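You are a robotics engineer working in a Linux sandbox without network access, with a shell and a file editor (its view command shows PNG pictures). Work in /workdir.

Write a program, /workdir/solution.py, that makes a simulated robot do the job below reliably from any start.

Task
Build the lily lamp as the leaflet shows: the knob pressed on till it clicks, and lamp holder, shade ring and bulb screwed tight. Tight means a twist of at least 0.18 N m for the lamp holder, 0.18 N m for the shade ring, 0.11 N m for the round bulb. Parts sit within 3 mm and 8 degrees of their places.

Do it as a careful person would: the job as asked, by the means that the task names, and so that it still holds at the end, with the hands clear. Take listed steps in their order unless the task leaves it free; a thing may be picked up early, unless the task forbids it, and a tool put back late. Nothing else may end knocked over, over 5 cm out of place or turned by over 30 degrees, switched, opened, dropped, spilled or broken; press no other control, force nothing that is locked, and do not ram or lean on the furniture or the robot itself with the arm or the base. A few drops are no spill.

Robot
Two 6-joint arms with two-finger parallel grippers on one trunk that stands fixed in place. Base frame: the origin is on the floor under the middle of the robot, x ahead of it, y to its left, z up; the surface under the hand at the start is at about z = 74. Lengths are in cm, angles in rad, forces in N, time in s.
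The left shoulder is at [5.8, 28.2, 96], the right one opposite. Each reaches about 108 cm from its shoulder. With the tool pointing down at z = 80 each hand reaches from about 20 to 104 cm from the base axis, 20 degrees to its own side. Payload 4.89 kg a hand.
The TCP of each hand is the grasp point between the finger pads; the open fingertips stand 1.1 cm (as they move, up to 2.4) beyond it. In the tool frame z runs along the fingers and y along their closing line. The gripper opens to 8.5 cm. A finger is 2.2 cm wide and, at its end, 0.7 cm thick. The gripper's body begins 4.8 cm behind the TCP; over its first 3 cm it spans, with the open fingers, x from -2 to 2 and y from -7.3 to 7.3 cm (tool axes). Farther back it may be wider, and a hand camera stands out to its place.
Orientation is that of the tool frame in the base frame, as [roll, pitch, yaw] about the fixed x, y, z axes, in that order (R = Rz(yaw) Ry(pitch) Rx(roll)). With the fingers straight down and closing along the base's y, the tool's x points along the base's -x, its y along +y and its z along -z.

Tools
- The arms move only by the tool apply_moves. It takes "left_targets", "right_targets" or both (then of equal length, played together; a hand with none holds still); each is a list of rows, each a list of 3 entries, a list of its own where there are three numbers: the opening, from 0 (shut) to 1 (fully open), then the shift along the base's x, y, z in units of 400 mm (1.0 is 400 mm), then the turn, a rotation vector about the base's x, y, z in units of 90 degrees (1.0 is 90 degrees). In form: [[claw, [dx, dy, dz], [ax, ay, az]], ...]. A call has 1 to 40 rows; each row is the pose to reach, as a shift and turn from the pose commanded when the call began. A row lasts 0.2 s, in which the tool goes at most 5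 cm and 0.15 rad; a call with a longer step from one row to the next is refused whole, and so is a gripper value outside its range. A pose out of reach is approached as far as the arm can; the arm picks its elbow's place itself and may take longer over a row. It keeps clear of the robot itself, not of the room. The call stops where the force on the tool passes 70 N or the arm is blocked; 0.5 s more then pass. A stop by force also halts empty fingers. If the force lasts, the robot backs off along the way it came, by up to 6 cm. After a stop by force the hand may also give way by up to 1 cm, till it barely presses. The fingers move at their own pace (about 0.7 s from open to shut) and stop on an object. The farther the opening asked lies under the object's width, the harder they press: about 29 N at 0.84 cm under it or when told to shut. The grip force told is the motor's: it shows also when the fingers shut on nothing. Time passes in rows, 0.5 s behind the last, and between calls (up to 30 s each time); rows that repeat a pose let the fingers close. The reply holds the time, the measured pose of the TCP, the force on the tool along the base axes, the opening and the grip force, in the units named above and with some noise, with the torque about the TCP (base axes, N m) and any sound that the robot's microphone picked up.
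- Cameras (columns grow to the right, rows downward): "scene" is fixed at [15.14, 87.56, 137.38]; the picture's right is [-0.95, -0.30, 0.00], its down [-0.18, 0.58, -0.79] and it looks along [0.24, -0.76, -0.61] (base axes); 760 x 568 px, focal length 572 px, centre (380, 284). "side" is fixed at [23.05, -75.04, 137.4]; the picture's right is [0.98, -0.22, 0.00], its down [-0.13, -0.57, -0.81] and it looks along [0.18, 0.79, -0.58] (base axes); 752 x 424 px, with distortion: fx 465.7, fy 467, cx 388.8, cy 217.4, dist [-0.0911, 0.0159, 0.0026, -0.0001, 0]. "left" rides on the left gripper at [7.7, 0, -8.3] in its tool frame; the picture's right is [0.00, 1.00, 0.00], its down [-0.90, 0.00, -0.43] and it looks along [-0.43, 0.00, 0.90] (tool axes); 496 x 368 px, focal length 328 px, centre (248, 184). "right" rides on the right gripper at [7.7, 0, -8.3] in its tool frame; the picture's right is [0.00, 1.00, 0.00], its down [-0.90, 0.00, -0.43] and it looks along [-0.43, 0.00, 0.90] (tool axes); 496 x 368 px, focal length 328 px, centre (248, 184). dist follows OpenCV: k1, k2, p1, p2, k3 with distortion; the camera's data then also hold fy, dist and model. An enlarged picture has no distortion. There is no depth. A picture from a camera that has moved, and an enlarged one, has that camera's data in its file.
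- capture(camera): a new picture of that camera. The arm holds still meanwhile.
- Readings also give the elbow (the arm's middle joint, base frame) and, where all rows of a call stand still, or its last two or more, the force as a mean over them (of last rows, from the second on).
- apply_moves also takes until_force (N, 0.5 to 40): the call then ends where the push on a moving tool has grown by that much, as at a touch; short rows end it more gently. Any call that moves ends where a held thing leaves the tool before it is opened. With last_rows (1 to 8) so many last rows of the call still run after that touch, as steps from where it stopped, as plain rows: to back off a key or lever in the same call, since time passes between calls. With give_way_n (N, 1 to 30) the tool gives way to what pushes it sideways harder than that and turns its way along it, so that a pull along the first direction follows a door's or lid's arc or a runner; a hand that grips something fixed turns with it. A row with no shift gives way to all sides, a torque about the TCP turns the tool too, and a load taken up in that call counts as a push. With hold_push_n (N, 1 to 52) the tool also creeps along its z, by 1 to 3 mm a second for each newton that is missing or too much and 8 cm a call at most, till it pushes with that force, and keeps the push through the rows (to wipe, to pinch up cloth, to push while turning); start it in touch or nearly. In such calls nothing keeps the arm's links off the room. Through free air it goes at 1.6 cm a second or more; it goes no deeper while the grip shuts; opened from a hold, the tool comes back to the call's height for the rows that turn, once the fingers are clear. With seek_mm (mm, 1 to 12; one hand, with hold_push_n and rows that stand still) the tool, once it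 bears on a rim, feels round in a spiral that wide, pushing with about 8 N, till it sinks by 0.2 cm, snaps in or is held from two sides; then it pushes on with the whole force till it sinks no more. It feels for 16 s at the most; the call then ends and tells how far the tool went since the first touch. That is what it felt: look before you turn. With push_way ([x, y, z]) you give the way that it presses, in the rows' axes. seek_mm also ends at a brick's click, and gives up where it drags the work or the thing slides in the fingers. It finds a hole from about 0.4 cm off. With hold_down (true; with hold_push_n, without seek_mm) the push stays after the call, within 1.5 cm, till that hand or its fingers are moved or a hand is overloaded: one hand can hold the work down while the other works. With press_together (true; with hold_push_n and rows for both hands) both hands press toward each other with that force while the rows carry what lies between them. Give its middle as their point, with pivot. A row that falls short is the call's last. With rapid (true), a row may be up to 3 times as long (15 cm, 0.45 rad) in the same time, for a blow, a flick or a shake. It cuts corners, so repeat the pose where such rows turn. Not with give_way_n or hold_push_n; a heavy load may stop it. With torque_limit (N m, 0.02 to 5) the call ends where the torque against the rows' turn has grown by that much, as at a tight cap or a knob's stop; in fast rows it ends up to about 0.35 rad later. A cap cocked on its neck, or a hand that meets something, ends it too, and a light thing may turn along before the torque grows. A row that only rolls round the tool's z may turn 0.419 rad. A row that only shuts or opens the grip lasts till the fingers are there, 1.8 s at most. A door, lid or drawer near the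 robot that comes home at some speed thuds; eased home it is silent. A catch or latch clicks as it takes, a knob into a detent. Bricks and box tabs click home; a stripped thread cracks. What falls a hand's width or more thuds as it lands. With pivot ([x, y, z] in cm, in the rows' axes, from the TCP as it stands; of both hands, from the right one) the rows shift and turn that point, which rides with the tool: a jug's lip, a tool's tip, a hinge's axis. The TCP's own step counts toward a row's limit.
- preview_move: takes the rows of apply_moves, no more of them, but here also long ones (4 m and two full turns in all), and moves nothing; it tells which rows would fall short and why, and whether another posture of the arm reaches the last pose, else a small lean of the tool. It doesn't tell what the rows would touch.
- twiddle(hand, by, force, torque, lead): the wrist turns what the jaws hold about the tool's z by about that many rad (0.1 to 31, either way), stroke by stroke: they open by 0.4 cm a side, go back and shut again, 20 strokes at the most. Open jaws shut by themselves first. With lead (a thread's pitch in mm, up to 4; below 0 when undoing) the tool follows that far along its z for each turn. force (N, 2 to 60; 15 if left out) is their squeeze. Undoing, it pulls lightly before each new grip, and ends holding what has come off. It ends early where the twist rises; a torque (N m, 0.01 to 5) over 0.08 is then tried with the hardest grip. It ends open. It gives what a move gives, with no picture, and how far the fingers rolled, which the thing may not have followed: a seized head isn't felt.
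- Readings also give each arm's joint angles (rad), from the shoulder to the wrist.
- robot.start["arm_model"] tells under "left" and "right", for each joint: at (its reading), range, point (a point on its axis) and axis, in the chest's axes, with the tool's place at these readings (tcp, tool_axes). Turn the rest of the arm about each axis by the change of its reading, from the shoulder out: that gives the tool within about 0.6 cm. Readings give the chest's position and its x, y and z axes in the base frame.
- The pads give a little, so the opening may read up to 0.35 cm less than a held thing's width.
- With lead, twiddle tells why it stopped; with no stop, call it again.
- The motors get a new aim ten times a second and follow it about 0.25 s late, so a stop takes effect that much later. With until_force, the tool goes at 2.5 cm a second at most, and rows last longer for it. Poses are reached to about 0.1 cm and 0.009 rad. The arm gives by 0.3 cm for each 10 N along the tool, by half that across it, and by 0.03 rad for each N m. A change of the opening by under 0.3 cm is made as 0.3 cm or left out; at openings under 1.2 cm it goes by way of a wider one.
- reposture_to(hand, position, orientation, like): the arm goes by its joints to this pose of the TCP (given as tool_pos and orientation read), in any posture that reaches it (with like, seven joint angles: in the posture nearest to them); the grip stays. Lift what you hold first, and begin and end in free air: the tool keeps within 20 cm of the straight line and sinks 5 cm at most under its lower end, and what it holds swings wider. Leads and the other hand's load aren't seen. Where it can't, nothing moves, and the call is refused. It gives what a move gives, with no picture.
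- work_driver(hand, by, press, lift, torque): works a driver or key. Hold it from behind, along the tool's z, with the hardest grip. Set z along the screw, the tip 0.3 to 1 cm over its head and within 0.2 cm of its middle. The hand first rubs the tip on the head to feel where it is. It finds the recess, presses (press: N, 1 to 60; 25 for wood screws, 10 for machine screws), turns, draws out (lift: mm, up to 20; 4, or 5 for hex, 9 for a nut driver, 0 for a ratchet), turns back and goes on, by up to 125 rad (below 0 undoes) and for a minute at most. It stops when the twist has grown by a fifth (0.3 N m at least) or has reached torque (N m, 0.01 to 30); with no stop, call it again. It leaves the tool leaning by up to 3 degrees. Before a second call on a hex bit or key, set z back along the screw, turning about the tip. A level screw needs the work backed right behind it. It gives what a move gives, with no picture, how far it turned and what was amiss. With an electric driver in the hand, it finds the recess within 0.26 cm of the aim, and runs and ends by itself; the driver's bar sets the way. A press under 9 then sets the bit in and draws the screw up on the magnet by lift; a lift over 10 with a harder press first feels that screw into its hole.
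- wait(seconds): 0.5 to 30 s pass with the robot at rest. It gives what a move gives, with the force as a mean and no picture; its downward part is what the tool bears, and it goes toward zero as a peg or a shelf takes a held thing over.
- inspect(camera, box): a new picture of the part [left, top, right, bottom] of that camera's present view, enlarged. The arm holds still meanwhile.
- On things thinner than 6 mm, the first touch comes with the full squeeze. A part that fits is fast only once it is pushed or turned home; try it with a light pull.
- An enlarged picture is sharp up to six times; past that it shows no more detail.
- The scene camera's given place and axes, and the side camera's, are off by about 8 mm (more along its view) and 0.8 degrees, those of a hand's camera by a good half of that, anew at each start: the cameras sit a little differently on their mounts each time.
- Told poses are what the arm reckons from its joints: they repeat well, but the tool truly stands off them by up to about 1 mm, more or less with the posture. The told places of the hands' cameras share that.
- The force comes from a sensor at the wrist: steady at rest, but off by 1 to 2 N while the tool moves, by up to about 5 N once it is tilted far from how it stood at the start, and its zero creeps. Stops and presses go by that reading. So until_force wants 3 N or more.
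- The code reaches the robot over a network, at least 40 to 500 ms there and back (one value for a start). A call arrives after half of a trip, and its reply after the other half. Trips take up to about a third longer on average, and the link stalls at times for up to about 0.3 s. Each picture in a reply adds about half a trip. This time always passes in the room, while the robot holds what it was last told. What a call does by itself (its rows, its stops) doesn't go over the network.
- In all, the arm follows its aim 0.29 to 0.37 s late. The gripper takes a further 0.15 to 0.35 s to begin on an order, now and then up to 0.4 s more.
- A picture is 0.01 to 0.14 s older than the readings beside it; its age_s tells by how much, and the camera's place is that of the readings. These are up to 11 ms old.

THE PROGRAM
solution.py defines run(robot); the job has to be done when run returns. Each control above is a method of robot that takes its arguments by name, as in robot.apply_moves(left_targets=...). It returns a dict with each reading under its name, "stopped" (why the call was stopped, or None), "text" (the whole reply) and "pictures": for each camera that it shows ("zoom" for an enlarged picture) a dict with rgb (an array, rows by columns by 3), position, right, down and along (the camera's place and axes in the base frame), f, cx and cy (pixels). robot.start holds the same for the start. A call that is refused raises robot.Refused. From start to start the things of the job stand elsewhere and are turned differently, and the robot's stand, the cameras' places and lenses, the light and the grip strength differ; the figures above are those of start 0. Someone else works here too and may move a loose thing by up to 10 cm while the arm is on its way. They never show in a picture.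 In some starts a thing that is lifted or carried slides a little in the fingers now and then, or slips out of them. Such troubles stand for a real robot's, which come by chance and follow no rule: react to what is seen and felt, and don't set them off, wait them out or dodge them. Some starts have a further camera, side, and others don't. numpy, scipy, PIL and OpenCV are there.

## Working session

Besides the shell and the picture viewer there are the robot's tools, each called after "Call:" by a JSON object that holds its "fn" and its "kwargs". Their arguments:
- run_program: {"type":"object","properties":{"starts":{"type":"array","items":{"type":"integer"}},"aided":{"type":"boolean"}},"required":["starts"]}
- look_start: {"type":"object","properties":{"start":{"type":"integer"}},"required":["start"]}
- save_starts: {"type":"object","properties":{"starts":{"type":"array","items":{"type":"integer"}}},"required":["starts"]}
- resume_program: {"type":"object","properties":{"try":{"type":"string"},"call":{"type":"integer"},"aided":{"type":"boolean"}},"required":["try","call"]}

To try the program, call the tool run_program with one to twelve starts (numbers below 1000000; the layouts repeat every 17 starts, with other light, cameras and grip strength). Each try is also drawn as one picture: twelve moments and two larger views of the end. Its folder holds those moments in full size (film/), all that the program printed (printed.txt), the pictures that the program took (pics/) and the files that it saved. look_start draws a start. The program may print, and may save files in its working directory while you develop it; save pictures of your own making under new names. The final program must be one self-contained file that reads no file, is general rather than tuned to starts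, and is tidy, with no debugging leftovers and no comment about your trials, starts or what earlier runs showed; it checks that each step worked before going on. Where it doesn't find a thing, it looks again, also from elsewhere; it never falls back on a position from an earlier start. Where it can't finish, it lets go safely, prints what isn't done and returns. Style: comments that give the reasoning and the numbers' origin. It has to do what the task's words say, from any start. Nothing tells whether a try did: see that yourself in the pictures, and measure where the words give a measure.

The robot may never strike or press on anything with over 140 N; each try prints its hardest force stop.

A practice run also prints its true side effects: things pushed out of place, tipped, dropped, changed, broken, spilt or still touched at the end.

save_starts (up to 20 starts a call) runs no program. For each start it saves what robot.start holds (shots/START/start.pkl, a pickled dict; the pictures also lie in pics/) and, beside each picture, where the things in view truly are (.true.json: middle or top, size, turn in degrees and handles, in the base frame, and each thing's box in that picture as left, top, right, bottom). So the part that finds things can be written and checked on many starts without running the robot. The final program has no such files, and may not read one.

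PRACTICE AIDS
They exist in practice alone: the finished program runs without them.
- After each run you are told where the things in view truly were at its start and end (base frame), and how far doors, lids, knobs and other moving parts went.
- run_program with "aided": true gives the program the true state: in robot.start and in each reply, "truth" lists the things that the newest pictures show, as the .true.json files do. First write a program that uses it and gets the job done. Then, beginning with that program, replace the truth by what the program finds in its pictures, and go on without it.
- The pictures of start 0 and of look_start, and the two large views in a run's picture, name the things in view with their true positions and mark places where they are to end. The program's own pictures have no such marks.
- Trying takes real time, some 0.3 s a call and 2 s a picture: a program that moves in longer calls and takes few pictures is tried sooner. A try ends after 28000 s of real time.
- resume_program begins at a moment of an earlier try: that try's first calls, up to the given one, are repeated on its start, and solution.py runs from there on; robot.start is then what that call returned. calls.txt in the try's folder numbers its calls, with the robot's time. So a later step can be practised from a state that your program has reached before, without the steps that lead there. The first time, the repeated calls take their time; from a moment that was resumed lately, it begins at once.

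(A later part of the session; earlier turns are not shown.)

```bash
cd /workdir; cat dev/src/70_build.py
```

```text
# ------------------------------------------------------------------------ building

ATTEMPTS = 5        # at each step
HOVER = 3.0         # how high over its way in a held part is measured
STROKE = 2.75       # the roll on either side of a screwing stroke; 40 rows of ROW_TURN allow 2.8
STROKE_PUSH = 4     # keeps a part on its thread, and the foot on the board


class Builder:
    """Takes the parts and puts them onto the lamp."""

    def __init__(self, robot):
        self.link = Link(robot)
        self.bench = Bench(self.link)
        self.shunned = []       # plans that have failed
        self.taken = None       # the part in hand, as it lay

    # ---- choosing

    def plan(self, thing, goals, straight=False):
        bench = self.bench
        rest = [other for other in bench.loose if other is not thing]
        fast = bench.lamp + bench.fixtures
        return best_plan(bench.hands, thing, goals, Room(bench.board, [thing], rest + fast),
                         Room(bench.board, fast, rest), Room(bench.board, [], bench.lamp), straight, self.shunned)

    def free_spots(self, thing):
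        """Three places on the board with room for a thing and the hand, roomy and near ones first."""
        bench = self.bench
        tree = cKDTree(np.vstack([other.cloud(0.6)[:, :2] for other in bench.others(thing)]))
        places = carry(bench.board, [(x, y, 0) for x in np.arange(-10, 11, 2) for y in np.arange(-36, 37, 2)])
        room = np.minimum(tree.query(places[:, :2])[0] - thing.kind.shape.radius, 8)
        # With the tool upright an arm can't come within 28 cm of its base.
        out = np.min([norm((places - hand.base)[:, :2]) for hand in bench.hands], axis=0) > 34
        spots = []
        for i in np.argsort(0.05 * norm(places - thing.middle) - room):
            if room[i] > 1.5 and out[i] and all(norm(places[i] - spot) > 6 for spot in spots + [thing.middle]):
                spots.append(places[i])
        return spots[:3]

    def resting_poses(self, thing):
        """Ways to leave a thing, each at any turn: upright if that can be, else as it lies now."""
        kind, spots = thing.kind, self.free_spots(thing)
        standing = [Thing(kind, self.bench.fixtures[0].pose)] if kind is BULB else [Thing(kind, upright(spot)) for spot in spots]
        lying = [resting(kind, squared(thing)[0][:3, :3], spot, BOARD_LEVEL) for spot in spots]
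        for left in standing + lying * int(tilt_of(thing.pose) > 10 * DEG):
            middle = carry(pose(left.pose[:3, 3]), (0, 0, 0)) if left in standing and kind is not LEAF else left.middle
            yield [pose(middle) @ spin(z=turn) @ pose(-middle) @ left.pose for turn in np.arange(0, 360, 15) * DEG]

    def detour(self, thing):
        """A plan that leaves a thing in the open, where it is easier to take, or None."""
        return next(filter(None, (self.plan(thing, goals) for goals in self.resting_poses(thing))), None)

    # ---- taking and putting down

    def take(self, plan):
        """Takes a part up, after a last look on the way down: somebody may have moved it."""
        bench, hand, thing = self.bench, plan.arm, plan.thing
        known = min(bench.loose, key=lambda other: norm(other.middle - thing.middle))
        hand.set_fingers(width_of(thing.kind) + PLAY)
        bench.travel(hand, way_in(plan.pick, thing.threaded)[0])
        screens = [other.model for other in bench.around(known, bench.loose)]
        view = hand.look(thing.middle, thing.kind.shape.radius + 1.5)
        seen, worth = fit_thing(thing, [view], screens, (0.2, 0.2, 0.003, 0.001, 0.001, 0.03), (0.3, 0.15, 0.08, 0.05))
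        if worth < 0.4 or colour_share(seen, [view], bench.board, screens) < 0.3:
            raise Setback(f"the {thing.kind.name} isn't where it was")
        P = seen.pose @ inverse(thing.pose) @ plan.pick
        start, near, over = way_in(P, thing.threaded)
        try:
            stopped = hand.play(hand.line(hand.pose, near, 0.5) + hand.line(near, over, 0.5) + hand.line(over, P, 0.25),
                                until_force=4)
            if stopped and norm(hand.pose[:3, 3] - P[:3, 3]) > 0.25:
                self.shunned.append(plan)
                raise Setback(f"the hand touched something on its way to the {thing.kind.name}")
            held = inverse(hand.pose) @ seen.pose
            hand.set_fingers(0)
            if abs(hand.gap - width_of(thing.kind)) > 0.3:
                hand.set_fingers(width_of(thing.kind) + PLAY)
                raise Setback(f"the fingers didn't get the {thing.kind.name}")
            hand.load, self.taken = Thing(thing.kind, shift(y=-carry(held, grip_centre(thing.kind))[1]) @ held), thing
            bench.loose.remove(known)
        finally:
            back = over if norm(hand.pose[:3, 3] - P[:3, 3]) < 2 else hand.pose
            hand.follow(hand.line(hand.pose, back, 0.7) + hand.line(back, start, 2))

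    @staticmethod
    def check_grip(hand, kind):
        if hand.gap < width_of(kind) - 0.4:
            hand.load = None
            raise Setback(f"the {kind.name} isn't between the fingers")

    def measure_load(self, hand):
        """Measures how the part sits in the fingers. The pads keep it centred between them and,
        unless it is a ball, square to them; it can slide along them and swing about their closing line."""
        kind, tool = hand.load.kind, hand.pose
        self.check_grip(hand, kind)
        part, closing = hand.held(tool), tool[:3, 1]
        across = unit(np.cross(closing, part.pose[:3, 2]))
        frame = pose(carry(part.pose, grip_centre(kind)), np.stack([across, closing, np.cross(across, closing)], 1))
        doubt = (0.2, 0.02, 0.2, 0.06 if kind is BULB else 0.005, 0.06, 0.1)
        view, screens = hand.look(part.middle, kind.shape.radius + 1), [thing.model for thing in self.bench.lamp]

        def fitted(change):
            guess = Thing(kind, frame @ change @ inverse(frame) @ part.pose)
            return fit_thing(guess, [view], screens, doubt, (0.3, 0.15, 0.08, 0.04), frame)

        seen, worth = fitted(np.eye(4))
        if worth < 0.7:
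            changes = [change for way in (-1, 1) for change in (
                shift(x=0.5 * way), shift(z=0.5 * way), spin(y=0.15 * way), spin(z=0.12 * way), spin(z=0.25 * way))]
            seen, worth = max([(seen, worth + 0.03)] + [fitted(change) for change in changes], key=lambda entry: entry[1])
        if worth < 0.4:
            raise Setback(f"the {kind.name} doesn't sit in the fingers as it was taken")
        # One picture tells the distance only by the size, to about 2 mm. Unless the part has
        # plainly slid, the distance at which it was taken is the better guess.
        slide, ray = carry(seen.pose, grip_centre(kind)) - frame[:3, 3], unit(frame[:3, 3] - view.eye[:3, 3])
        doubtful = ray * (ray @ slide) * (norm(slide) < 0.25)
        hand.load = Thing(kind, inverse(tool) @ shift(*-doubtful) @ seen.pose)

    def lower(self, hand, goal, depth=0.0):
        """Brings the held part down till it touches at a goal that lies so deep under a rim that
        it has to pass. Tells whether it got past the rim.

        A stop takes effect a quarter of a second late, so the steps are short where a touch is
        expected: the foot tips over at 4 N sideways on the rod's top. The bores leave less play
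        than the arm's own error, so a part that catches on the rim is felt in."""
        kind = hand.load.kind

        def height():
            return hand.held(hand.pose).pose[2, 3] - goal[2, 3]

        def sink(to, force, step):
            touched = height() > to and hand.feel(to - height(), force, step)
            self.check_grip(hand, kind)
            return touched

        hand.go(raised(goal @ inverse(hand.load.pose), hand.pose[2, 3]))
        if depth and (sink(depth + 0.5, 3.5, 0.4) or sink(depth - 0.7, 3.5, 0.1)):
            if kind is KNOB:    # it is tight from the shaft's top on, and clicks at 10 to 20 N
                sink(-2.2, 25, 0.1)
                if self.link.clicked:
                    return True
            else:
                hand.seek(4)
            self.measure_load(hand)     # a part that swings in the fingers feels as if it sank
            if height() > depth - 0.45 or tilt_of(hand.held(hand.pose).pose) > 8 * DEG:
                return False
        sink(0.5, 10 if depth else 3.5, 0.4)
        sink(-0.7, 4, 0.1)
        return True

    @staticmethod
    def release(hand, kind):
        """Opens the fingers and draws them straight up."""
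        hand.set_fingers(width_of(kind) + PLAY)
        hand.load = None
        hand.go(shift(z=3) @ hand.pose, 1.0)

    def depth_of(self, goal):
        """How deep a place to leave a part lies under a rim: only the bulb's stand has one."""
        return STAND.height if norm(goal[:3, 3] - self.bench.fixtures[0].pose[:3, 3]) < 1 else 0.0

    def move_aside(self, plan):
        """Moves a part to another place on the board, or the bulb into its stand."""
        bench, hand, kind, depth = self.bench, plan.arm, plan.thing.kind, self.depth_of(plan.goal)
        self.take(plan)
        bench.travel(hand, shift(z=depth + HOVER) @ plan.goal @ inverse(hand.load.pose))
        self.measure_load(hand)
        if not self.lower(hand, plan.goal, depth):
            raise Setback(f"the {kind.name} doesn't go into its stand")
        self.release(hand, kind)
        thing = bench.examine(Thing(kind, plan.goal), bench.loose)
        if thing is None:
            raise Setback(f"the {kind.name} isn't where it was put down")
        bench.loose.append(thing)

    def put_down(self, hand):
        """Leaves the held part at the first free place that its present grip allows."""
        bench, kind = self.bench, hand.load.kind
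        room = Room(bench.board, bench.fixtures, bench.lamp + bench.loose)
        for goals in self.resting_poses(self.taken):
            for goal in goals:
                way = above(goal @ inverse(hand.load.pose))
                if all(room.suits(hand, T) for T in way) and room.way_room(way, width_of(kind) + PLAY) >= LEAST_ROOM:
                    bench.travel(hand, way[3])
                    if self.lower(hand, goal, self.depth_of(goal)):
                        return self.release(hand, kind)
                    break
        raise Setback(f"there is no place to put the {kind.name} down")

    def empty_hands(self):
        for hand in self.bench.hands:
            if hand.load:
                hand.set_fingers(0)
                if hand.gap > width_of(hand.load.kind) - 0.4:
                    self.put_down(hand)
            hand.load = None
            if hand.opening == 0:
                hand.set_fingers(hand.gap + PLAY)

    # ---- pressing and screwing

    def press(self, hand, step):
        """Presses the knob home with shut fingertips, as it would only slide between the pads."""
        bench = self.bench
        top, room = carry(bench.foot @ step.seat, KNOB.height * UP), Room(bench.board, bench.lamp[:1], bench.loose)
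        # The tool leans a little, so that only one edge of the fingertips meets the knob's middle.
        poses = [pose(top) @ spin(z=way) @ spin(y=lean) @ FINGERS_DOWN @ shift(x=1.1 * np.sign(lean), z=-tip_reach(0))
                 for lean in (10 * DEG, -10 * DEG, 20 * DEG, -20 * DEG) for way in np.arange(0, 360, 30) * DEG]
        poses = [T for T in poses if room.suits(hand, T) and room.way_room(above(T), 0) > 1]
        if not poses:
            raise Setback("the knob can't be reached from above")
        hand.set_fingers(0)
        bench.travel(hand, shift(z=1.5) @ poses[0])
        # Push fits take up to 30 N, under which the arm gives 1 to 2 cm.
        hand.feel(-4.5, 35, 0.1)
        hand.go(shift(z=3) @ hand.pose, 1.0)

    @staticmethod
    def turn_about(hand, centre, angle, **options):
        """Turns the tool about the upright through a centre, clockwise from above for a positive angle."""
        start, count = hand.pose, int(np.ceil(abs(angle) / ROW_TURN))
        return hand.play([pose(centre) @ spin(z=-angle * (i + 1) / count) @ pose(-centre) @ start
                          for i in range(count)], **options)

    def stroke(self, hand, centre):
        """Turns as far as the wrist goes, under a light push. Tells whether the twist has risen."""
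        return self.turn_about(hand, centre, STROKE - hand.roll, hold_push_n=STROKE_PUSH, torque_limit=0.1) is not None

    def start_thread(self, hand, step, goal):
        """Sets the held part onto its thread and turns it. Tells whether it then withstands a pull
        of 5 N, half of what would lift the lamp."""
        self.lower(hand, shift(z=step.depth) @ goal)
        self.stroke(hand, goal[:3, 3])
        self.check_grip(hand, step.kind)
        return hand.feel(0.8, STROKE_PUSH + 5, 0.1)

    def tighten(self, hand, step, centre):
        """Grips, and turns in small steps with a reading at rest after each, since a stop by torque
        comes up to 0.35 rad late. Tells whether the part has got tight."""
        asked, aim = step.twist
        zero = np.mean([self.link.call("wait", seconds=0.5)[f"{hand.side}_moment"][2] for _ in range(4)])
        hand.set_fingers(0)
        # The foot slips on the board at 0.3 N m; this push of about 8 N nearly doubles that.
        hand.play([shift(z=-0.25) @ hand.pose])
        twists = [0.0, 0.0]
        for count in range(45):
            self.turn_about(hand, centre, 0.028)
            twists.append(hand.read("moment")[2] - zero)
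            twist = np.mean(twists[-3:])
            # If it hasn't risen for ten steps, the fingers are slipping, or the part isn't down yet.
            if twist > aim or (count > 14 and twist < np.mean(twists[-13:-10]) + 0.02):
                break
        return twist > asked + 0.04

    def screw(self, hand, step):
        """Turns a part down in strokes till the twist rises, and tightens it. The threads take up to five turns."""
        kind, seat, risen = step.kind, self.bench.foot @ step.seat, False
        T = seat @ grip(kind, 0, 0, GRIPS[kind][1][0] + 0.2, False)
        if norm(hand.pose[:3, 3] - T[:3, 3]) > 5:
            hand.set_fingers(width_of(kind) + PLAY)
            self.bench.travel(hand, hand.rolled(shift(z=3) @ T, -STROKE))
        for _ in range(10):
            hand.set_fingers(width_of(kind) + PLAY)
            hand.go(hand.rolled(T, hand.roll), 0.5)
            hand.twist(-STROKE - hand.roll)
            hand.go(hand.rolled(T, -STROKE))
            if risen and self.tighten(hand, step, seat[:3, 3]):
                return self.release(hand, kind)
            hand.set_fingers(0)
            self.check_grip(hand, kind)
            risen = self.stroke(hand, seat[:3, 3])
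        raise Setback(f"the {kind.name} doesn't get tight")

    # ---- the steps

    def plan_step(self, step):
        """The best way to do a step. If there is none, the part or a neighbour is first moved aside."""
        bench = self.bench
        for _ in range(4):
            things = [thing for thing in bench.loose if thing.kind is step.kind]
            things = [thing for thing in things if thing.threaded] or things
            if not things:
                raise Setback(f"the {step.kind.name} isn't to be seen")
            plans = [self.plan(thing, alike(step.kind, bench.foot @ step.seat), bool(step.twist)) for thing in things]
            if any(plans):
                return min(filter(None, plans), key=lambda plan: plan.cost)
            gaps = {other: cKDTree(things[0].cloud(0.6)).query(other.cloud(0.6))[0].min() for other in bench.loose}
            neighbours = [other for other in sorted(gaps, key=gaps.get) if gaps[other] < 6 and other not in things]
            plan = next(filter(None, map(self.detour, things + neighbours)), None)
            if plan is None:
                break
            self.move_aside(plan)
        self.shunned.clear()
        raise Setback(f"the {step.kind.name} can't be taken as it lies")

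    def aim_at_lamp(self, hand, step):
        """A last look past the held part, from almost the posture in which it goes on."""
        bench = self.bench
        view = hand.look(carry(bench.foot, 0.5 * (step.seat[2, 3] + step.depth) * UP), 8)
        foot, worth = fit_lamp([view], bench.foot, bench.mounted, [hand.held(hand.pose).model],
                               (0.1, 0.1, 0.003, 0.001), (0.2, 0.1, 0.05))
        if len(worth) > 50:
            bench.correct_foot(foot, worth.mean() > 0.3)

    def put_on(self, step):
        """Takes a step's part and leaves it on the lamp. Gives the hand that did it."""
        bench = self.bench
        plan = self.plan_step(step)
        hand, seat = plan.arm, inverse(bench.foot) @ plan.goal
        if bench.sighted_by is not hand:
            bench.sight_lamp(hand)
        self.take(plan)
        if step.twist:
            seat = seat @ spin(z=hand.roll_at(bench.foot @ seat @ inverse(hand.load.pose)) + STROKE)
        for _ in range(3):
            bench.travel(hand, shift(z=step.depth + HOVER) @ bench.foot @ seat @ inverse(hand.load.pose))
            self.measure_load(hand)
            self.aim_at_lamp(hand, step)
            goal = bench.foot @ seat
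            if self.start_thread(hand, step, goal) if step.twist else self.lower(hand, goal, step.depth):
                self.release(hand, step.kind)
                return hand
        raise Setback(f"the {step.kind.name} doesn't go on")

    def mount(self, step):
        """Does one step of the leaflet and checks it in close pictures."""
        bench, kind = self.bench, step.kind
        # A part that may already be fast on the lamp is never lifted again: the lamp would come along.
        begun = [thing for thing in bench.loose if thing.threaded and (step.twist or kind is KNOB)]
        if begun:
            hand = bench.sighted_by
            bench.loose.remove(begun[0])
        else:
            self.link.clicked = False
            hand = self.put_on(step)
        if step.twist:
            self.screw(hand, step)
            bench.sighted_by = None     # the foot may have gone along a little
        elif kind is KNOB and not self.link.clicked:
            self.press(hand, step)
        self.confirm(hand, step)
        bench.mounted.append(Thing(kind, step.seat))

    def confirm(self, hand, step):
        """Looks whether a step's part sits within a part of what the task allows: 3 mm and 8 degrees."""
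        bench, kind = self.bench, step.kind
        part = bench.find_threaded(bench.lamp_views(hand))
        if part is None:
            raise Setback(f"the {kind.name} isn't on the lamp")
        off = inverse(bench.foot @ step.seat) @ part.pose
        if abs(off[2, 3]) > 0.25 or (kind.period and abs(wrap(yaw_of(off), kind.period)) > 4 * DEG):
            raise Setback(f"the {kind.name} doesn't sit right")
        return part

    def get_ready(self):
        bench = self.bench
        self.empty_hands()
        if bench.foot is None:
            bench.find_workplace()
        for hand in bench.hands:
            if hand.camera.mount is NOMINAL_MOUNT:
                bench.calibrate_camera(hand)
        bench.take_stock()

    def build(self):
        """Goes through the steps. After a setback it frees its hands and looks at everything anew."""
        bench, setbacks = self.bench, [0] * len(STEPS)
        while len(bench.mounted) < len(STEPS) and max(setbacks) < ATTEMPTS:
            try:
                self.get_ready()
                while len(bench.mounted) < len(STEPS):
                    self.mount(STEPS[len(bench.mounted)])
            except Setback as setback:
                setbacks[len(bench.mounted)] += 1
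                print(f"Step {len(bench.mounted) + 1}: {setback}.")
        try:
            self.empty_hands()
            for hand in bench.hands:
                if bench.foot is not None:
                    bench.park(hand)
        except Setback as setback:
            print(f"While clearing the hands: {setback}.")
        left = [step.kind.name for step in STEPS[len(bench.mounted):]]
        print("Not done: " + ", ".join(left) + "." if left else "The lamp is built.")


def run(robot):
    Builder(robot).build()
```

```bash
cd /workdir; cat dev/debug.py dev/mk.py dev/summ.py dev/t22.py dev/rv.py; ls runs | tail -12
```

```text
# ======================= DEV ONLY =======================
import pickle, time, traceback, os, sys
np.set_printoptions(precision=2, suppress=True, linewidth=200)
KN={'stem sleeve':SLEEVE,'stem leaf':LEAF,'green star calyx':CALYX,'large petal whorl':LARGE,'medium petal whorl':MEDIUM,'small petal whorl':SMALL,'lamp holder':HOLDER,'shade ring':RING,'round bulb':BULB,'dimmer knob':KNOB,'lamp foot':FOOT}
KINDS={k.name:k for k in list(KN.values())+[STAND,PEG]}
class DBG: n=0; t=0; truth={}; last=[]; shots=[]; states={}; f=None; job=None; tag=''; events=[]
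def log(*a):
    if DBG.f is None: DBG.f=open('log.txt','w')
    print('%4d %6.1f'%(DBG.n,DBG.t),*[('%.2f'%x if isinstance(x,(float,np.floating)) else x) for x in a],file=DBG.f,flush=True)
_print=print
def print(*a,**k):
    if 'file' not in k: log('PRINT',*a)
    _print(*a,**k)
def box_mid(th):
    k=th.kind
    return carry(th.pose,[{LEAF:4.05,CALYX:0.52}.get(k,0),0,{LEAF:1.3,LARGE:1.9,MEDIUM:2.2,SMALL:2.4,FOOT:7.5}.get(k,k.shape.middle[2] if k is not CALYX else 0.6)])
def vs(th,truth=None):
    c=[t for t in (DBG.last if truth is None else truth) if KN.get(t['name']) is th.kind]
    if not c: return 'no truth'
    t=min(c,key=lambda t:norm(box_mid(th)-t['centre'])); k=th.kind
    if k is CALYX: th=min([Thing(k,T) for T in alike(k,th.pose)],key=lambda o:norm(box_mid(o)-t['centre']))
    return 'err %s tilt %.0f/%d'%(box_mid(th)-t['centre'],tilt_of(th.pose)/DEG,t['tilt'])+(' yawerr %.1f'%(wrap(yaw_of(th.pose)-t['yaw']*DEG,k.period)/DEG) if k.period else '')
_call=Link.call
def call(self,name,**a):
    try: r=_call(self,name,**a)
    finally: DBG.n+=1
    DBG.t=r.get('t',DBG.t)
    if r.get('truth'): DBG.last=r['truth']
    if r.get('heard'): log('  heard',r['heard'])
    if r.get('stopped') and 'grew' not in r['stopped'] and 'as much as was asked' not in r['stopped']: log('  stopped',r['stopped'])
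    return r
Link.call=call
def wrapm(cls,name,after=None,before=None):
    f=getattr(cls,name)
    def g(*a,**k):
        old=DBG.tag
        if name not in('look','feel','play','turn_about'): DBG.tag=name
        pre=before(*a,**k) if before else None
        try: r=f(*a,**k)
        finally: DBG.tag=old
        if after: after(r,pre,*a,**k)
        return r
    setattr(cls,name,g)
def flat(things): return [(t.kind.name,t.pose) for t in things]
def state():
    b=DBG.job.bench
    return dict(board=b.board,foot=b.foot,mounted=flat(b.mounted),loose=flat(b.loose),sighted=b.sighted_by and b.sighted_by.side,
                cams={h.side:dict(vars(h.camera)) for h in b.hands},loads={h.side:h.load and flat([h.load])[0] for h in b.hands},opening={h.side:h.opening for h in b.hands},taken=DBG.job.taken and flat([DBG.job.taken]))
def restore(job,s):
    b=job.bench; b.board,b.foot=s['board'],s['foot']; un=lambda l:[Thing(KINDS[n],T) for n,T in l]
    b.mounted,b.loose=un(s['mounted']),un(s['loose']); job.taken=un(s['taken'])[0] if isinstance(s['taken'],list) else None
    for h in b.hands:
        vars(h.camera).update(s['cams'][h.side]); h.load=s['loads'][h.side] and un([s['loads'][h.side]])[0]; h.opening=s['opening'][h.side]
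        if h.side==s['sighted']: b.sighted_by=h
def after_look(v,pre,hand,*a,**k):
    DBG.shots.append(dict(n=DBG.n,tag=DBG.tag,side=hand.side,tool=v.tool,gap=v.gap,f=v.focal,c=v.centre+0.5,truth=DBG.last,state=state()))
wrapm(Hand,'look',after_look)
def mark(label):
    DBG.states[DBG.n]=state(); log('==',label)
wrapm(Bench,'find_workplace',lambda r,p,b:log('board',b.board[:2,3],yaw_of(b.board)/DEG,'foot',b.foot[:2,3]))
wrapm(Bench,'calibrate_camera',lambda r,p,b,h:log('calib',h.side,(inverse(NOMINAL_MOUNT)@h.camera.mount)[:3,3],rotvec(inverse(NOMINAL_MOUNT)@h.camera.mount)/DEG,vs(b.lamp[0])))
wrapm(Bench,'examine',lambda r,p,b,g,*a:log('examine',g.kind.name,g.middle,'->',r and r.middle,r and 'tilt %.0f'%(tilt_of(r.pose)/DEG),r and vs(r)))
wrapm(Bench,'take_stock',lambda r,p,b,*a:log('stock',len(b.loose),'+',len(b.mounted)),lambda b,*a:mark('take_stock'))
wrapm(Bench,'survey')
wrapm(Bench,'sight_lamp',lambda r,p,b,h,*a:log('  sight',h.side,'moved',b.foot[:2,3]-p[:2,3],wrap(yaw_of(b.foot)-yaw_of(p))/DEG,vs(b.lamp[0])),lambda b,h,*a:b.foot)
wrapm(Bench,'lamp_views')
wrapm(Bench,'find_threaded',lambda r,*a:log('  threaded',r and vs(r)))
wrapm(Builder,'put_down',None,lambda j,h:mark('put_down'))
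wrapm(Builder,'press',lambda r,p,j,h,s:log('  pressed',j.link.clicked),lambda j,h,s:mark('press'))
wrapm(Builder,'screw',None,lambda j,h,s:mark('screw'))
wrapm(Builder,'mount',None,lambda j,s:mark('mount %d %s'%(len(j.bench.mounted),s.kind.name)))
def lean(T): return '%.0f'%(lean_of(T)/DEG)
wrapm(Builder,'take',lambda r,p,j,pl:log('  took gap',pl.arm.gap),lambda j,p:log('  take',p.thing.kind.name,p.arm.side,p.thing.middle,'lean',lean(p.pick),lean(p.goal@inverse(p.thing.pose)@p.pick),'cost',p.cost))
wrapm(Builder,'move_aside',None,lambda j,p:log('  move_aside',p.goal[:3,3],'tilt',tilt_of(p.goal)/DEG))
def after_load(r,old,j,h):
    c=grip_centre(old.kind); log('  load moved',carry(h.load.pose,c)-carry(old.pose,c),rotvec(h.load.pose@inverse(old.pose))/DEG,'old',vs(Thing(old.kind,h.pose@old.pose)),'new',vs(h.held(h.pose)))
wrapm(Builder,'measure_load',after_load,lambda j,h:h.load)
wrapm(Builder,'aim_at_lamp',lambda r,p,j,h,s:log('  aim moved',j.bench.foot[:2,3]-p[:2,3],wrap(yaw_of(j.bench.foot)-yaw_of(p))/DEG,vs(j.bench.lamp[0])),lambda j,h,s:j.bench.foot)
def felt(r,p,h,*a,**k):
    log('    feel' if len(a)>1 else '    seek',r,np.array(a),'bottom',(h.held(h.pose).pose if h.load else h.pose)[:3,3]-DBG.job.bench.foot[:3,3],'F',h.read('contact_force'),'' if len(a)>1 else h.link.readings['text'].split('chest axes')[-1].split('\n',1)[-1][:300].replace('\n',' | '))
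wrapm(Arm,'feel',felt); wrapm(Arm,'seek',felt)
def turned_log(r,p,h,c,angle,*a,**k):
    if abs(angle)>0.1: log('    turn',bool(r),'roll',h.roll,'z',p-BOARD_LEVEL,h.pose[2,3]-BOARD_LEVEL,'F',h.read('contact_force'),'M',h.read('moment'),'gap',h.gap)
    else: DBG.events.append(float(h.read('moment')[2]))
wrapm(Builder,'turn_about',turned_log,lambda h,*a,**k:h.pose[2,3]); Builder.turn_about=staticmethod(Builder.turn_about)
def after_screw(*a): log('    ramp',np.array(DBG.events)); DBG.events=[]
wrapm(Builder,'tighten',after_screw)
wrapm(Builder,'confirm',lambda r,p,j,h,s:log('  confirm seen',vs(r),'SEAT',vs(Thing(s.kind,j.bench.foot@s.seat))))
_fit_thing=fit_thing
def fit_thing(thing,views,*a,**k):
    r=_fit_thing(thing,views,*a,**k)
    if DBG.tag in('take','measure_load','find_threaded'): log('    fit',DBG.tag,'worth',r[1],'shift',r[0].middle-thing.middle,'turn',rotvec(r[0].pose@inverse(thing.pose))/DEG)
    return r
_fit_lamp=fit_lamp
def fit_lamp(*a,**k):
    r=_fit_lamp(*a,**k); log('    fit_lamp n',len(r[1]),'worth',r[1].mean() if len(r[1]) else 0.); return r
_colour_share=colour_share
def colour_share(*a,**k):
    r=_colour_share(*a,**k); log('    colour',float(r)); return r
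_init=Builder.__init__
def init(self,robot): _init(self,robot); DBG.job=self
Builder.__init__=init
_run=run
def run(robot):
    try:
        if 'RESUME' in globals():
            d=pickle.loads(RESUME[0]); DBG.n=RESUME[1]
            job=Builder(robot); restore(job,d); resumed(job)
        else: _run(robot)
    except Exception: log(traceback.format_exc()); _print(traceback.format_exc()[-300:])
    finally:
        log('END',np.array(DBG.events)); pickle.dump(dict(shots=DBG.shots,states=DBG.states),open('dbg.pkl','wb'))
def resumed(job):
    ready=job.get_ready
    def skip(): job.get_ready=ready
    job.get_ready=skip; job.build()
# python dev/mk.py [final | RUN CALL [extra.py]]  -> solution.py
import sys,glob,pickle
s=''.join(open(f).read() for f in sorted(glob.glob('/workdir/dev/src/*.py')))
a=sys.argv[1:]
if a[:1]!=['final']:
    s+=open('/workdir/dev/debug.py').read()
    if len(a)>=2:
        d=pickle.load(open(f'/workdir/runs/{a[0]}/dbg.pkl','rb'))['states'][int(a[1])]
        s+='\nRESUME=(%r,%d)\n'%(pickle.dumps(d),int(a[1]))
    for f in a:
        if f.endswith('.py'): s+=open(f).read()
open('/workdir/solution.py','w').write(s); compile(s,'s','exec')
# python dev/summ.py 021 : one block per run
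import sys,glob,re,pickle,numpy as np
for run in sorted(glob.glob(f'/workdir/runs/{sys.argv[1]}_*'),key=lambda r:int(r.split('start')[-1])):
    try: L=open(run+'/log.txt').read().split('\n')
    except OSError: print(run,open(run+'/printed.txt').read()); continue
    n=int(run.split('start')[-1]); print('#',run.split('/')[-1],'layout',n%17,L[-2][:14],'seeks',sum(' seek ' in l for l in L),'aside',sum('move_aside' in l for l in L),'press',sum('== press' in l for l in L),
      'ramps',[ '%.2f/%d'%(np.mean([float(x) for x in m.split()[-3:]]),len(m.split())) for m in re.findall(r'ramp \[([^\]]*)\]','\n'.join(L)) if m.strip()])
    for l in L:
        if 'PRINT' in l and 'is built' not in l or 'Error' in l or 'Traceback' in l or ('heard' in l and 'snap' not in l) or ('stopped' in l and 'sank' not in l): print('   ',l[:170])
    d=pickle.load(open(run+'/dbg.pkl','rb')); seen={}
    for s in d['shots']:
        for t in s['truth']: seen[t['name']]=t
    if 'lamp foot' in seen:
        f=seen['lamp foot']['yaw']; w=lambda n,p,o:round((seen[n]['yaw']-f-o+p/2)%p-p/2) if n in seen else None
        print('    foot',f,'calyx',w('green star calyx',72,0),'whorls',w('large petal whorl',60,0),w('medium petal whorl',60,30),w('small petal whorl',60,0),'z',[seen[n]['centre'][2] for n in('dimmer knob','lamp holder','shade ring','round bulb') if n in seen])
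exec(open('/workdir/dev/rv.py').read())
np.set_printoptions(precision=2,suppress=True)
class FakeLink:
    readings={f'{s}_{k}':v for s in('left','right') for k,v in dict(grasp_force=0,finger_gap=3).items()}
def bench_of(s):
    b=Bench(FakeLink()); b.board,b.foot=s['board'],s['foot']; b.mounted,b.loose=things(s['mounted']),things(s['loose']); return b
# review helpers: python -i or exec; rv(run) -> shots with views
import glob,sys,pickle,time,json
for f in sorted(glob.glob('/workdir/dev/src/*.py')): exec(compile(open(f).read(),f,'exec'))
exec(open('/workdir/dev/vis.py').read())
_s=open('/workdir/dev/debug.py').read()
exec(_s[_s.index('KN='):_s.index('class DBG')]); exec(_s[_s.index('def box_mid'):_s.index('_call=Link.call')])
def things(l): return [Thing(KINDS[n],T) for n,T in l]
class Shot(dict):
    def view(s):
        cam=Camera(); vars(cam).update(s['state']['cams'][s['side']])
        rgb=cv2.imread(s['file'])[...,::-1]
        return View(cam,dict(rgb=rgb,f=s['f'],cx=s['c'][0],cy=s['c'][1]),s['tool'],s['gap'])
    @property
    def lamp(s): return assembled(s['state']['foot'],things(s['state']['mounted']))
    @property
    def loose(s): return things(s['state']['loose'])
    @property
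    def board(s): return s['state']['board']
    @property
    def fixtures(s): return [Thing(k,s.board@T) for k,T in FIXTURES]
    @property
    def held(s):
        l=s['state']['loads'][s['side']]; return l and Thing(KINDS[l[0]],s['tool']@l[1])
def rv(run):
    run=glob.glob(f'/workdir/runs/*{run}')[-1] if '/' not in run else run
    shots=[Shot(s) for s in pickle.load(open(run+'/dbg.pkl','rb'))['shots']]
    files=[f for f in sorted(glob.glob(run+'/pics/*.png'),key=lambda f:int(f.split('/')[-1].split('_')[0])) if '/000_' not in f]
    for s,f in zip(shots,files[-len(shots):]): s['file']=f
    assert len(files)>=len(shots),(len(files),len(shots))
    return {s['n']:s for s in shots}
017_start29
018_start20
019_start26
020_start23
021_start30
021_start31
021_start32
021_start33
021_start34
021_start35
021_start39
021_start40
```

```bash
cd /workdir; export OMP_NUM_THREADS=1; python dev/summ.py 021; grep -v "fit \|colour\|fit_lamp" runs/021_start30/log.txt | cut -c1-200 | awk '$1>=380 && $1<=440'
```

```text
# 021_start30 layout 13  466 1125.8 EN seeks 1 aside 1 press 1 ramps ['0.37/19']
     410  987.5 PRINT Step 12: the left arm didn't get through: out of reach.
     423 1016.1 PRINT Step 12: the lamp isn't to be seen.
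     437 1050.5 PRINT Step 12: the lamp isn't to be seen.
     451 1085.0 PRINT Step 12: the lamp isn't to be seen.
     465 1119.3 PRINT Step 12: the lamp isn't to be seen.
     466 1125.8 PRINT Not done: shade ring, bulb.
    foot -91.0 calyx -2 whorls 0 1 1 z [77.9, 91.5, 75.5, 76.5]
# 021_start31 layout 14  565 1432.4 EN seeks 1 aside 2 press 1 ramps ['0.37/22', '0.25/10', '0.18/5']
    foot -90.0 calyx -3 whorls -3 -4 -5 z [77.9, 91.5, 93.9, 95.7]
# 021_start32 layout 15  512 1316.0 EN seeks 1 aside 0 press 1 ramps ['0.34/21']
     141  385.6 PRINT Step 2: the fingers didn't get the sleeve.
     455 1167.0 PRINT Step 10: the right arm didn't get through: out of reach.
     469 1202.5 PRINT Step 10: the lamp isn't to be seen.
     483 1237.9 PRINT Step 10: the lamp isn't to be seen.
     497 1273.8 PRINT Step 10: the lamp isn't to be seen.
     511 1309.5 PRINT Step 10: the lamp isn't to be seen.
     512 1316.0 PRINT Not done: medium whorl, small whorl, shade ring, bulb.
    foot -91.0 calyx -2 whorls 1 -29 -21 z [77.9, 91.5, 75.2, 76.5]
# 021_start33 layout 16  548 1342.3 EN seeks 1 aside 1 press 1 ramps ['0.36/20', '0.24/7', '0.17/6']
    foot -90.0 calyx -2 whorls -3 -2 -3 z [77.9, 91.5, 93.9, 95.7]
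# 021_start34 layout 0  599 1687.3 EN seeks 3 aside 1 press 1 ramps ['0.37/19', '0.28/11']
     245  726.1 PRINT Step 7: the fingers didn't get the calyx.
     532 1489.4 PRINT Step 13: the bulb doesn't go into its stand.
     556 1557.6 PRINT Step 13: the lamp isn't to be seen.
     570 1598.2 PRINT Step 13: the lamp isn't to be seen.
     584 1639.1 PRINT Step 13: the lamp isn't to be seen.
     598 1679.9 PRINT Step 13: the lamp isn't to be seen.
     599 1687.3 PRINT Not done: bulb.
    foot -90.0 calyx -3 whorls -3 -4 -5 z [77.9, 91.5, 93.9, 78.2]
# 021_start35 layout 1  535 1210.1 EN seeks 0 aside 1 press 0 ramps ['0.36/27', '0.25/8']
     123  299.5 PRINT Step 2: the fingers didn't get the sleeve.
     530 1204.8 PRINT Step 13: the right arm has no free way.
     531 1205.8 PRINT Step 13: the right arm has no free way.
     532 1206.9 PRINT Step 13: the right arm has no free way.
     533 1208.0 PRINT Step 13: the right arm has no free way.
     534 1209.0 PRINT Step 13: the right arm has no free way.
     535 1210.1 PRINT While clearing the hands: the right arm has no free way.
     535 1210.1 PRINT Not done: bulb.
    foot -91.0 calyx -2 whorls -1 -1 -2 z [77.9, 91.5, 93.9, 76.5]
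# 021_start39 layout 5  619 1551.3 EN seeks 1 aside 4 press 1 ramps ['0.34/17', '0.25/11', '0.18/5']
    foot -91.0 calyx -1 whorls -1 -2 -2 z [77.9, 91.5, 93.9, 95.7]
# 021_start40 layout 6  567 1415.2 EN seeks 0 aside 1 press 1 ramps ['0.39/29', '0.13/16', '0.33/3', '0.18/4']
    foot -91.0 calyx -4 whorls -5 -6 -8 z [77.9, 91.5, 93.9, 95.7]
 380  910.7     feel False [-1.88 10.    0.4 ] bottom [-0.04 -0.06 16.54] F [-0.7  0.3 -0.5] 
 381  913.1     feel True [-1.24  4.    0.1 ] bottom [-0.02 -0.05 16.  ] F [-0.3 -0.5  0. ] 
 387  924.1   threaded err [-0.05  0.06 -0.01] tilt 0/0 yawerr 0.1
 387  924.1   confirm seen err [-0.05  0.06 -0.01] tilt 0/0 yawerr 0.1 SEAT err [-0.04  0.11  0.  ] tilt 0/0 yawerr -0.1
 387  924.1 == mount 10 small whorl
 387  924.1   take small whorl right [ 44.53 -32.67  77.18] lean 0 0 cost 0.36
 393  941.7   took gap 4.08
 395  946.0   load moved [ 0.01 -0.    0.01] [ 0.06 -0.27  0.12] old err [-0.02  0.04  0.  ] tilt 0/1 yawerr -0.3 new err [-0.02  0.02 -0.01] tilt 1/1 yawerr -0.4
 396  946.0   aim moved [ 0.01 -0.02] 0.00 err [-0.03 -0.01  0.  ] tilt 0/0 yawerr 0.9
 398  951.9     feel False [-2.45  3.5   0.4 ] bottom [ 0.05 -0.   19.62] F [-0.2  0.7 -1. ] 
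 399  955.4     feel False [-1.2  3.5  0.1] bottom [ 0.06 -0.   18.37] F [-0.6  0.6 -0.6] 
 400  956.7     feel False [-0.67 10.    0.4 ] bottom [ 0.03 -0.02 17.71] F [-0.2 -0.1 -0.7] 
 401  959.3     feel True [-1.21  4.    0.1 ] bottom [ 0.06  0.02 17.17] F [-0.5  0.5  0.5] 
 407  969.9   threaded err [ 0.04  0.09 -0.  ] tilt 0/0 yawerr 0.2
 407  969.9   confirm seen err [ 0.04  0.09 -0.  ] tilt 0/0 yawerr 0.2 SEAT err [-0.03  0.09  0.  ] tilt 0/0 yawerr -0.1
 407  969.9 == mount 11 shade ring
 407  969.9   move_aside [ 38.98 -27.    74.9 ] tilt 0.00
 407  969.9   take shade ring left [ 24.19 -26.65  75.49] lean 10 10 cost 0.85
 410  987.5 PRINT Step 12: the left arm didn't get through: out of reach.
 410  987.5 == take_stock
 423 1016.1 PRINT Step 12: the lamp isn't to be seen.
 423 1016.1 == take_stock
 437 1050.5 PRINT Step 12: the lamp isn't to be seen.
 437 1050.5 == take_stock
```

```bash
cd /workdir; ls runs/021_start30; sed -n 405,413p runs/021_start30/calls.txt | cut -c1-400; echo; grep -v "fit \|colour\|fit_lamp" runs/021_start32/log.txt | cut -c1-200 | awk '($1>=425 && $1<=457) || ($1>=128 && $1<=142)'; sed -n 452,457p runs/021_start32/calls.txt | cut -c1-400
```

```text
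calls.txt
dbg.pkl
film
film.png
log.txt
pics
printed.txt
solution.py
405 966.3 s inspect
406 969.9 s apply_moves
407 969.9 s inspect
408 974.3 s apply_moves
409 980.0 s apply_moves
410 987.5 s apply_moves
411 993.9 s apply_moves
412 993.9 s capture
413 996.7 s apply_moves

 129  345.1   threaded err [-0.01  0.01  0.17] tilt 1/0
 129  345.1   confirm seen err [-0.01  0.01  0.17] tilt 1/0 SEAT err [-0.07  0.02 -0.  ] tilt 0/0
 129  345.1 == mount 1 sleeve
 134  362.8   sight left moved [ 0.1  -0.03] 0.00 err [ 0.04 -0.01  0.  ] tilt 0/0 yawerr 0.0
 134  362.8   take sleeve left [33.6  19.81 76.29] lean 30 30 cost 1.69
 141  385.6 PRINT Step 2: the fingers didn't get the sleeve.
 142  387.2 == take_stock
 426 1086.2   threaded err [-0.01 -0.06  0.08] tilt 0/0
 426 1086.2   confirm seen err [-0.01 -0.06  0.08] tilt 0/0 SEAT err [-0.01 -0.06  0.06] tilt 0/0
 426 1086.2 == mount 8 large whorl
 431 1103.7   sight left moved [0.   0.01] 0.00 err [-0.01 -0.05  0.  ] tilt 0/0 yawerr 1.0
 431 1103.7   take large whorl left [46.   41.51 76.7 ] lean 0 0 cost 0.59
 437 1122.5   took gap 4.08
 439 1126.5   load moved [ 0.   -0.01  0.  ] [ 0.16 -0.06  0.07] old err [ 0.01 -0.06  0.04] tilt 0/0 yawerr 0.1 new err [-0.   -0.07  0.04] tilt 0/0 yawerr 0.0
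 440 1126.5   aim moved [ 0.01 -0.02] 0.00 err [-0.01 -0.07  0.  ] tilt 0/0 yawerr 1.0
 442 1131.7     feel False [-2.41  3.5   0.4 ] bottom [-0.01  0.05 19.7 ] F [ 0.1 -0.1  0.9] 
 443 1135.3     feel False [-1.28  3.5   0.1 ] bottom [-0.    0.05 18.38] F [ 0.5 -0.3  0.4] 
 444 1137.8     feel False [-3.08 10.    0.4 ] bottom [ 0.03  0.02 15.32] F [ 0.2 -0.2  0.1] 
 445 1140.3     feel True [-1.22  4.    0.1 ] bottom [-0.01  0.04 14.78] F [0.4 0.3 1.4] 
 451 1152.8   threaded err [-0.02 -0.03 -0.  ] tilt 0/0 yawerr 0.2
 451 1152.8   confirm seen err [-0.02 -0.03 -0.  ] tilt 0/0 yawerr 0.2 SEAT err [-0.01 -0.07  0.  ] tilt 0/0 yawerr 0.0
 451 1152.8 == mount 9 medium whorl
 455 1167.0 PRINT Step 10: the right arm didn't get through: out of reach.
 455 1167.0 == take_stock
452 1158.4 s apply_moves
453 1164.0 s apply_moves
454 1164.2 s inspect
455 1167.0 s apply_moves
456 1173.5 s apply_moves
457 1178.8 s apply_moves
```

```bash
cd /workdir; grep -v "fit_lamp" runs/021_start34/log.txt | cut -c1-220 | awk '($1>=236 && $1<=246) || ($1>=515 && $1<=545)'; echo;  grep -v "fit_lamp" runs/021_start35/log.txt | cut -c1-220 | awk '($1>=110 && $1<=124) || ($1>=515 && $1<=531)'
```

```text
 238  701.8     fit find_threaded worth 0.71 shift [ 0.02 -0.01 -0.07] turn [ 0.22 -0.08 -2.35]
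 238  701.8     colour 0.88
 238  701.8   threaded err [ 0.   -0.05 -0.08] tilt 0/180
 238  701.8   confirm seen err [ 0.   -0.05 -0.08] tilt 0/180 SEAT err [-0.02 -0.04 -0.01] tilt 0/180
 238  701.8 == mount 6 calyx
 238  701.8   take calyx left [56.77 23.89 75.48] lean 0 0 cost 0.30
 241  711.0     fit take worth 0.86 shift [-0.01  0.01 -0.  ] turn [-0.01 -0.   -0.04]
 241  711.0     colour 0.96
 245  726.1 PRINT Step 7: the fingers didn't get the calyx.
 245  726.1 == take_stock
 518 1442.4     fit find_threaded worth 0.62 shift [-0.02 -0.01 -0.01] turn [-0.22  1.93 -3.91]
 518 1442.4     colour 0.92
 518 1442.4   threaded err [ 0.01 -0.05 -0.02] tilt 2/0
 518 1442.4   confirm seen err [ 0.01 -0.05 -0.02] tilt 2/0 SEAT err [ 0.02 -0.04 -0.01] tilt 0/0
 518 1442.4 == mount 12 bulb
 518 1442.4   move_aside [ 33.54 -15.02  74.9 ] tilt 0.00
 518 1442.4   take bulb right [ 29.5  -15.59  76.48] lean 20 50 cost 3.05
 522 1456.5     fit take worth 0.80 shift [-0.03 -0.06  0.  ] turn [-0.01 -0.    0.12]
 522 1456.5     colour 0.92
 525 1470.0   took gap 4.11
 527 1475.7     fit measure_load worth 0.66 shift [-0.04  0.06  0.05] turn [0.87 0.45 0.43]
 527 1475.7     fit measure_load worth 0.69 shift [0.24 0.51 0.06] turn [-0.29  0.56 -8.12]
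 527 1475.7     fit measure_load worth 0.66 shift [ 0.24 -0.11  0.42] turn [ 0.8   0.51 -0.19]
 527 1475.7     fit measure_load worth 0.65 shift [-0.12 -0.07  0.04] turn [-4.05  4.2  -1.22]
 527 1475.7     fit measure_load worth 0.65 shift [0.02 0.14 0.04] turn [ 4.47 -2.08  2.24]
 527 1475.7     fit measure_load worth 0.67 shift [0.09 0.23 0.03] turn [ 8.38 -5.02  5.84]
 527 1475.7     fit measure_load worth 0.73 shift [-0.31 -0.31  0.05] turn [-0.27  0.6   8.94]
 527 1475.7     fit measure_load worth 0.64 shift [-0.32  0.21 -0.32] turn [ 1.26  0.34 -1.36]
 527 1475.7     fit measure_load worth 0.66 shift [0.04 0.2  0.04] turn [ 6.13 -2.51  3.34]
 527 1475.7     fit measure_load worth 0.66 shift [-0.09 -0.04  0.05] turn [-2.94  2.73  0.82]
 527 1475.7     fit measure_load worth 0.67 shift [-0.14 -0.14  0.03] turn [-7.13  5.   -2.67]
 527 1475.7   load moved [-0.02  0.1  -0.01] [-3.54  6.35 -5.24] old err [ 0.07 -0.1   0.02] tilt 0/1 new err [ 0.01 -0.06  0.1 ] tilt 1/1
 529 1481.0     feel False [-2.56  3.5   0.4 ] bottom [-15.43 -24.97   2.02] F [-2.   1.9 -0.4] 
 530 1484.3     feel True [-1.22  3.5   0.1 ] bottom [-15.5  -25.02   1.16] F [-2.7  1.2 -0.7] 
 531 1489.4   stopped stopped in row 3 (right hand): it sank and bears again, or is held from two sides; the commanded pose is now the measured one
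 531 1489.4     seek None [4] bottom [-15.47 -25.01   0.08] F [-2.7  1.7  0.1] stopped in row 3 (right hand): it sank and bears again, or is held from two sides; the commanded pose is now the measured one
 532 1489.4     fit measure_load worth 0.56 shift [0.13 0.29 0.  ] turn [ 9.25 -4.65  3.43]
 532 1489.4     fit measure_load worth 0.57 shift [ 0.35  0.44 -0.01] turn [-1.93  0.56 -1.51]
 532 1489.4     fit measure_load worth 0.52 shift [ 0.24 -0.14  0.35] turn [-2.45  2.94 -2.58]
 532 1489.4     fit measure_load worth 0.52 shift [ 0.06  0.16 -0.  ] turn [ 3.63 -2.02  3.92]
 532 1489.4     fit measure_load worth 0.55 shift [ 0.1   0.14 -0.03] turn [ 0.24 -1.64  1.22]
 532 1489.4     fit measure_load worth 0.55 shift [ 0.15  0.13 -0.03] turn [-0.11 -3.7   2.5 ]
 532 1489.4     fit measure_load worth 0.55 shift [-0.21 -0.07 -0.  ] turn [ 8.72 -3.43 -0.76]
 532 1489.4     fit measure_load worth 0.52 shift [-0.09  0.48 -0.37] turn [ 8.05 -6.16  4.18]
 532 1489.4     fit measure_load worth 0.55 shift [ 0.11  0.16 -0.03] turn [ 0.79 -1.86  1.29]
 532 1489.4     fit measure_load worth 0.56 shift [ 0.06  0.21 -0.  ] turn [ 5.46 -2.43  5.65]
 532 1489.4     fit measure_load worth 0.56 shift [ 0.02  0.11 -0.02] turn [1.31 0.14 0.61]
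 532 1489.4   load moved [0.01 0.01 0.  ] [-7.   -5.26 -6.5 ] old err [-0.06 -0.08  0.11] tilt 0/1 new err [0.03 0.14 0.14] tilt 11/1
 532 1489.4 PRINT Step 13: the bulb doesn't go into its stand.
 533 1491.9 == put_down
 536 1501.2     feel False [-4.01  3.5   0.4 ] bottom [-15.49 -24.95   2.01] F [-2.   1.2 -0.5] 
 537 1503.7     feel True [-1.21  3.5   0.1 ] bottom [-15.46 -24.95   1.53] F [-1.6  2.  -0.4] 
 538 1512.6   stopped stopped in row 3 (right hand): it sank and bears again, or is held from two sides; the commanded pose is now the measured one
 538 1512.6     seek None [4] bottom [-15.18 -24.47   0.12] F [-2.5  1.3  0.2] stopped in row 3 (right hand): it sank and bears again, or is held from two sides; the commanded pose is now the measured one
 539 1512.6     fit measure_load worth 0.58 shift [-0.07 -0.08 -0.05] turn [-6.59  4.21 -2.91]
 539 1512.6     fit measure_load worth 0.54 shift [ 0.31  0.18 -0.02] turn [-5.78  3.33  1.64]
 539 1512.6     fit measure_load worth 0.59 shift [ 0.12 -0.33  0.33] turn [-6.57  4.29 -4.56]
 539 1512.6     fit measure_load worth 0.52 shift [-0.04  0.13 -0.06] turn [2.9  2.58 1.69]
 539 1512.6     fit measure_load worth 0.58 shift [ 0.01 -0.03 -0.06] turn [-4.38  1.06 -0.28]
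 539 1512.6     fit measure_load worth 0.58 shift [ 0.1   0.02 -0.07] turn [-2.65 -2.95  0.35]
 539 1512.6     fit measure_load worth 0.51 shift [-0.31 -0.02 -0.07] turn [ 7.45 -1.31 -1.07]
 539 1512.6     fit measure_load worth 0.49 shift [-0.12  0.4  -0.45] turn [ 3.36 -0.94  2.13]
 539 1512.6     fit measure_load worth 0.57 shift [ 0.05  0.03 -0.06] turn [-1.99 -0.62 -0.65]
 539 1512.6     fit measure_load worth 0.52 shift [-0.    0.16 -0.05] turn [4.6 0.9 2.6]
 539 1512.6     fit measure_load worth 0.52 shift [-0.05  0.1  -0.07] turn [ 1.33  3.77 -0.95]
 539 1512.6   load moved [ 0.02 -0.01  0.02] [4.92 3.93 5.48] old err [0.11 0.11 0.15] tilt 1/9 new err [ 0.   -0.04  0.14] tilt 6/9
 540 1515.3     feel True [-0.82  4.    0.1 ] bottom [-15.54 -24.99   0.12] F [-2.6  1.9 -0.4] 
 542 1519.2 == take_stock

 110  263.9   heard snap
 110  263.9     feel True [-2.92 25.    0.1 ] bottom [-2.6  -3.38  1.84] F [-0.4  0.3  1.6] 
 116  275.9     fit find_threaded worth 0.76 shift [-0.02  0.05  0.18] turn [-1.54 -0.5   0.37]
 116  275.9     colour 0.95
 116  275.9   threaded err [-0.02  0.01  0.17] tilt 2/0
 116  275.9   confirm seen err [-0.02  0.01  0.17] tilt 2/0 SEAT err [ 0.01 -0.04 -0.  ] tilt 0/0
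 116  275.9 == mount 1 sleeve
 116  275.9   take sleeve left [54.51 14.47 76.29] lean 30 30 cost 1.69
 119  286.3     fit take worth 0.85 shift [-0.01 -0.01  0.  ] turn [-0.    0.    0.05]
 119  286.3     colour 0.62
 123  299.5 PRINT Step 2: the fingers didn't get the sleeve.
 123  299.5 == take_stock
 516 1166.1     ramp [0.12 0.15 0.16 0.16 0.18 0.24 0.23 0.27]
 523 1180.7     fit find_threaded worth 0.64 shift [-0.01  0.08  0.  ] turn [ 2.04  1.1  -1.05]
 523 1180.7     colour 0.93
 523 1180.7   threaded err [ 0.01  0.04 -0.01] tilt 2/0
 523 1180.7   confirm seen err [ 0.01  0.04 -0.01] tilt 2/0 SEAT err [ 0.01 -0.05 -0.01] tilt 0/0
 523 1180.7 == mount 12 bulb
 523 1180.7   move_aside [ 58.46 -19.97  74.9 ] tilt 0.00
 523 1180.7   take bulb right [ 63.51 -24.6   76.53] lean 41 30 cost 1.63
 527 1193.0     fit take worth 0.75 shift [-0.02 -0.    0.  ] turn [-0.    0.01 -0.08]
 527 1193.0     colour 0.78
 530 1204.8   took gap 3.93
 530 1204.8 PRINT Step 13: the right arm has no free way.
 531 1205.8 == put_down
 531 1205.8 PRINT Step 13: the right arm has no free way.
```

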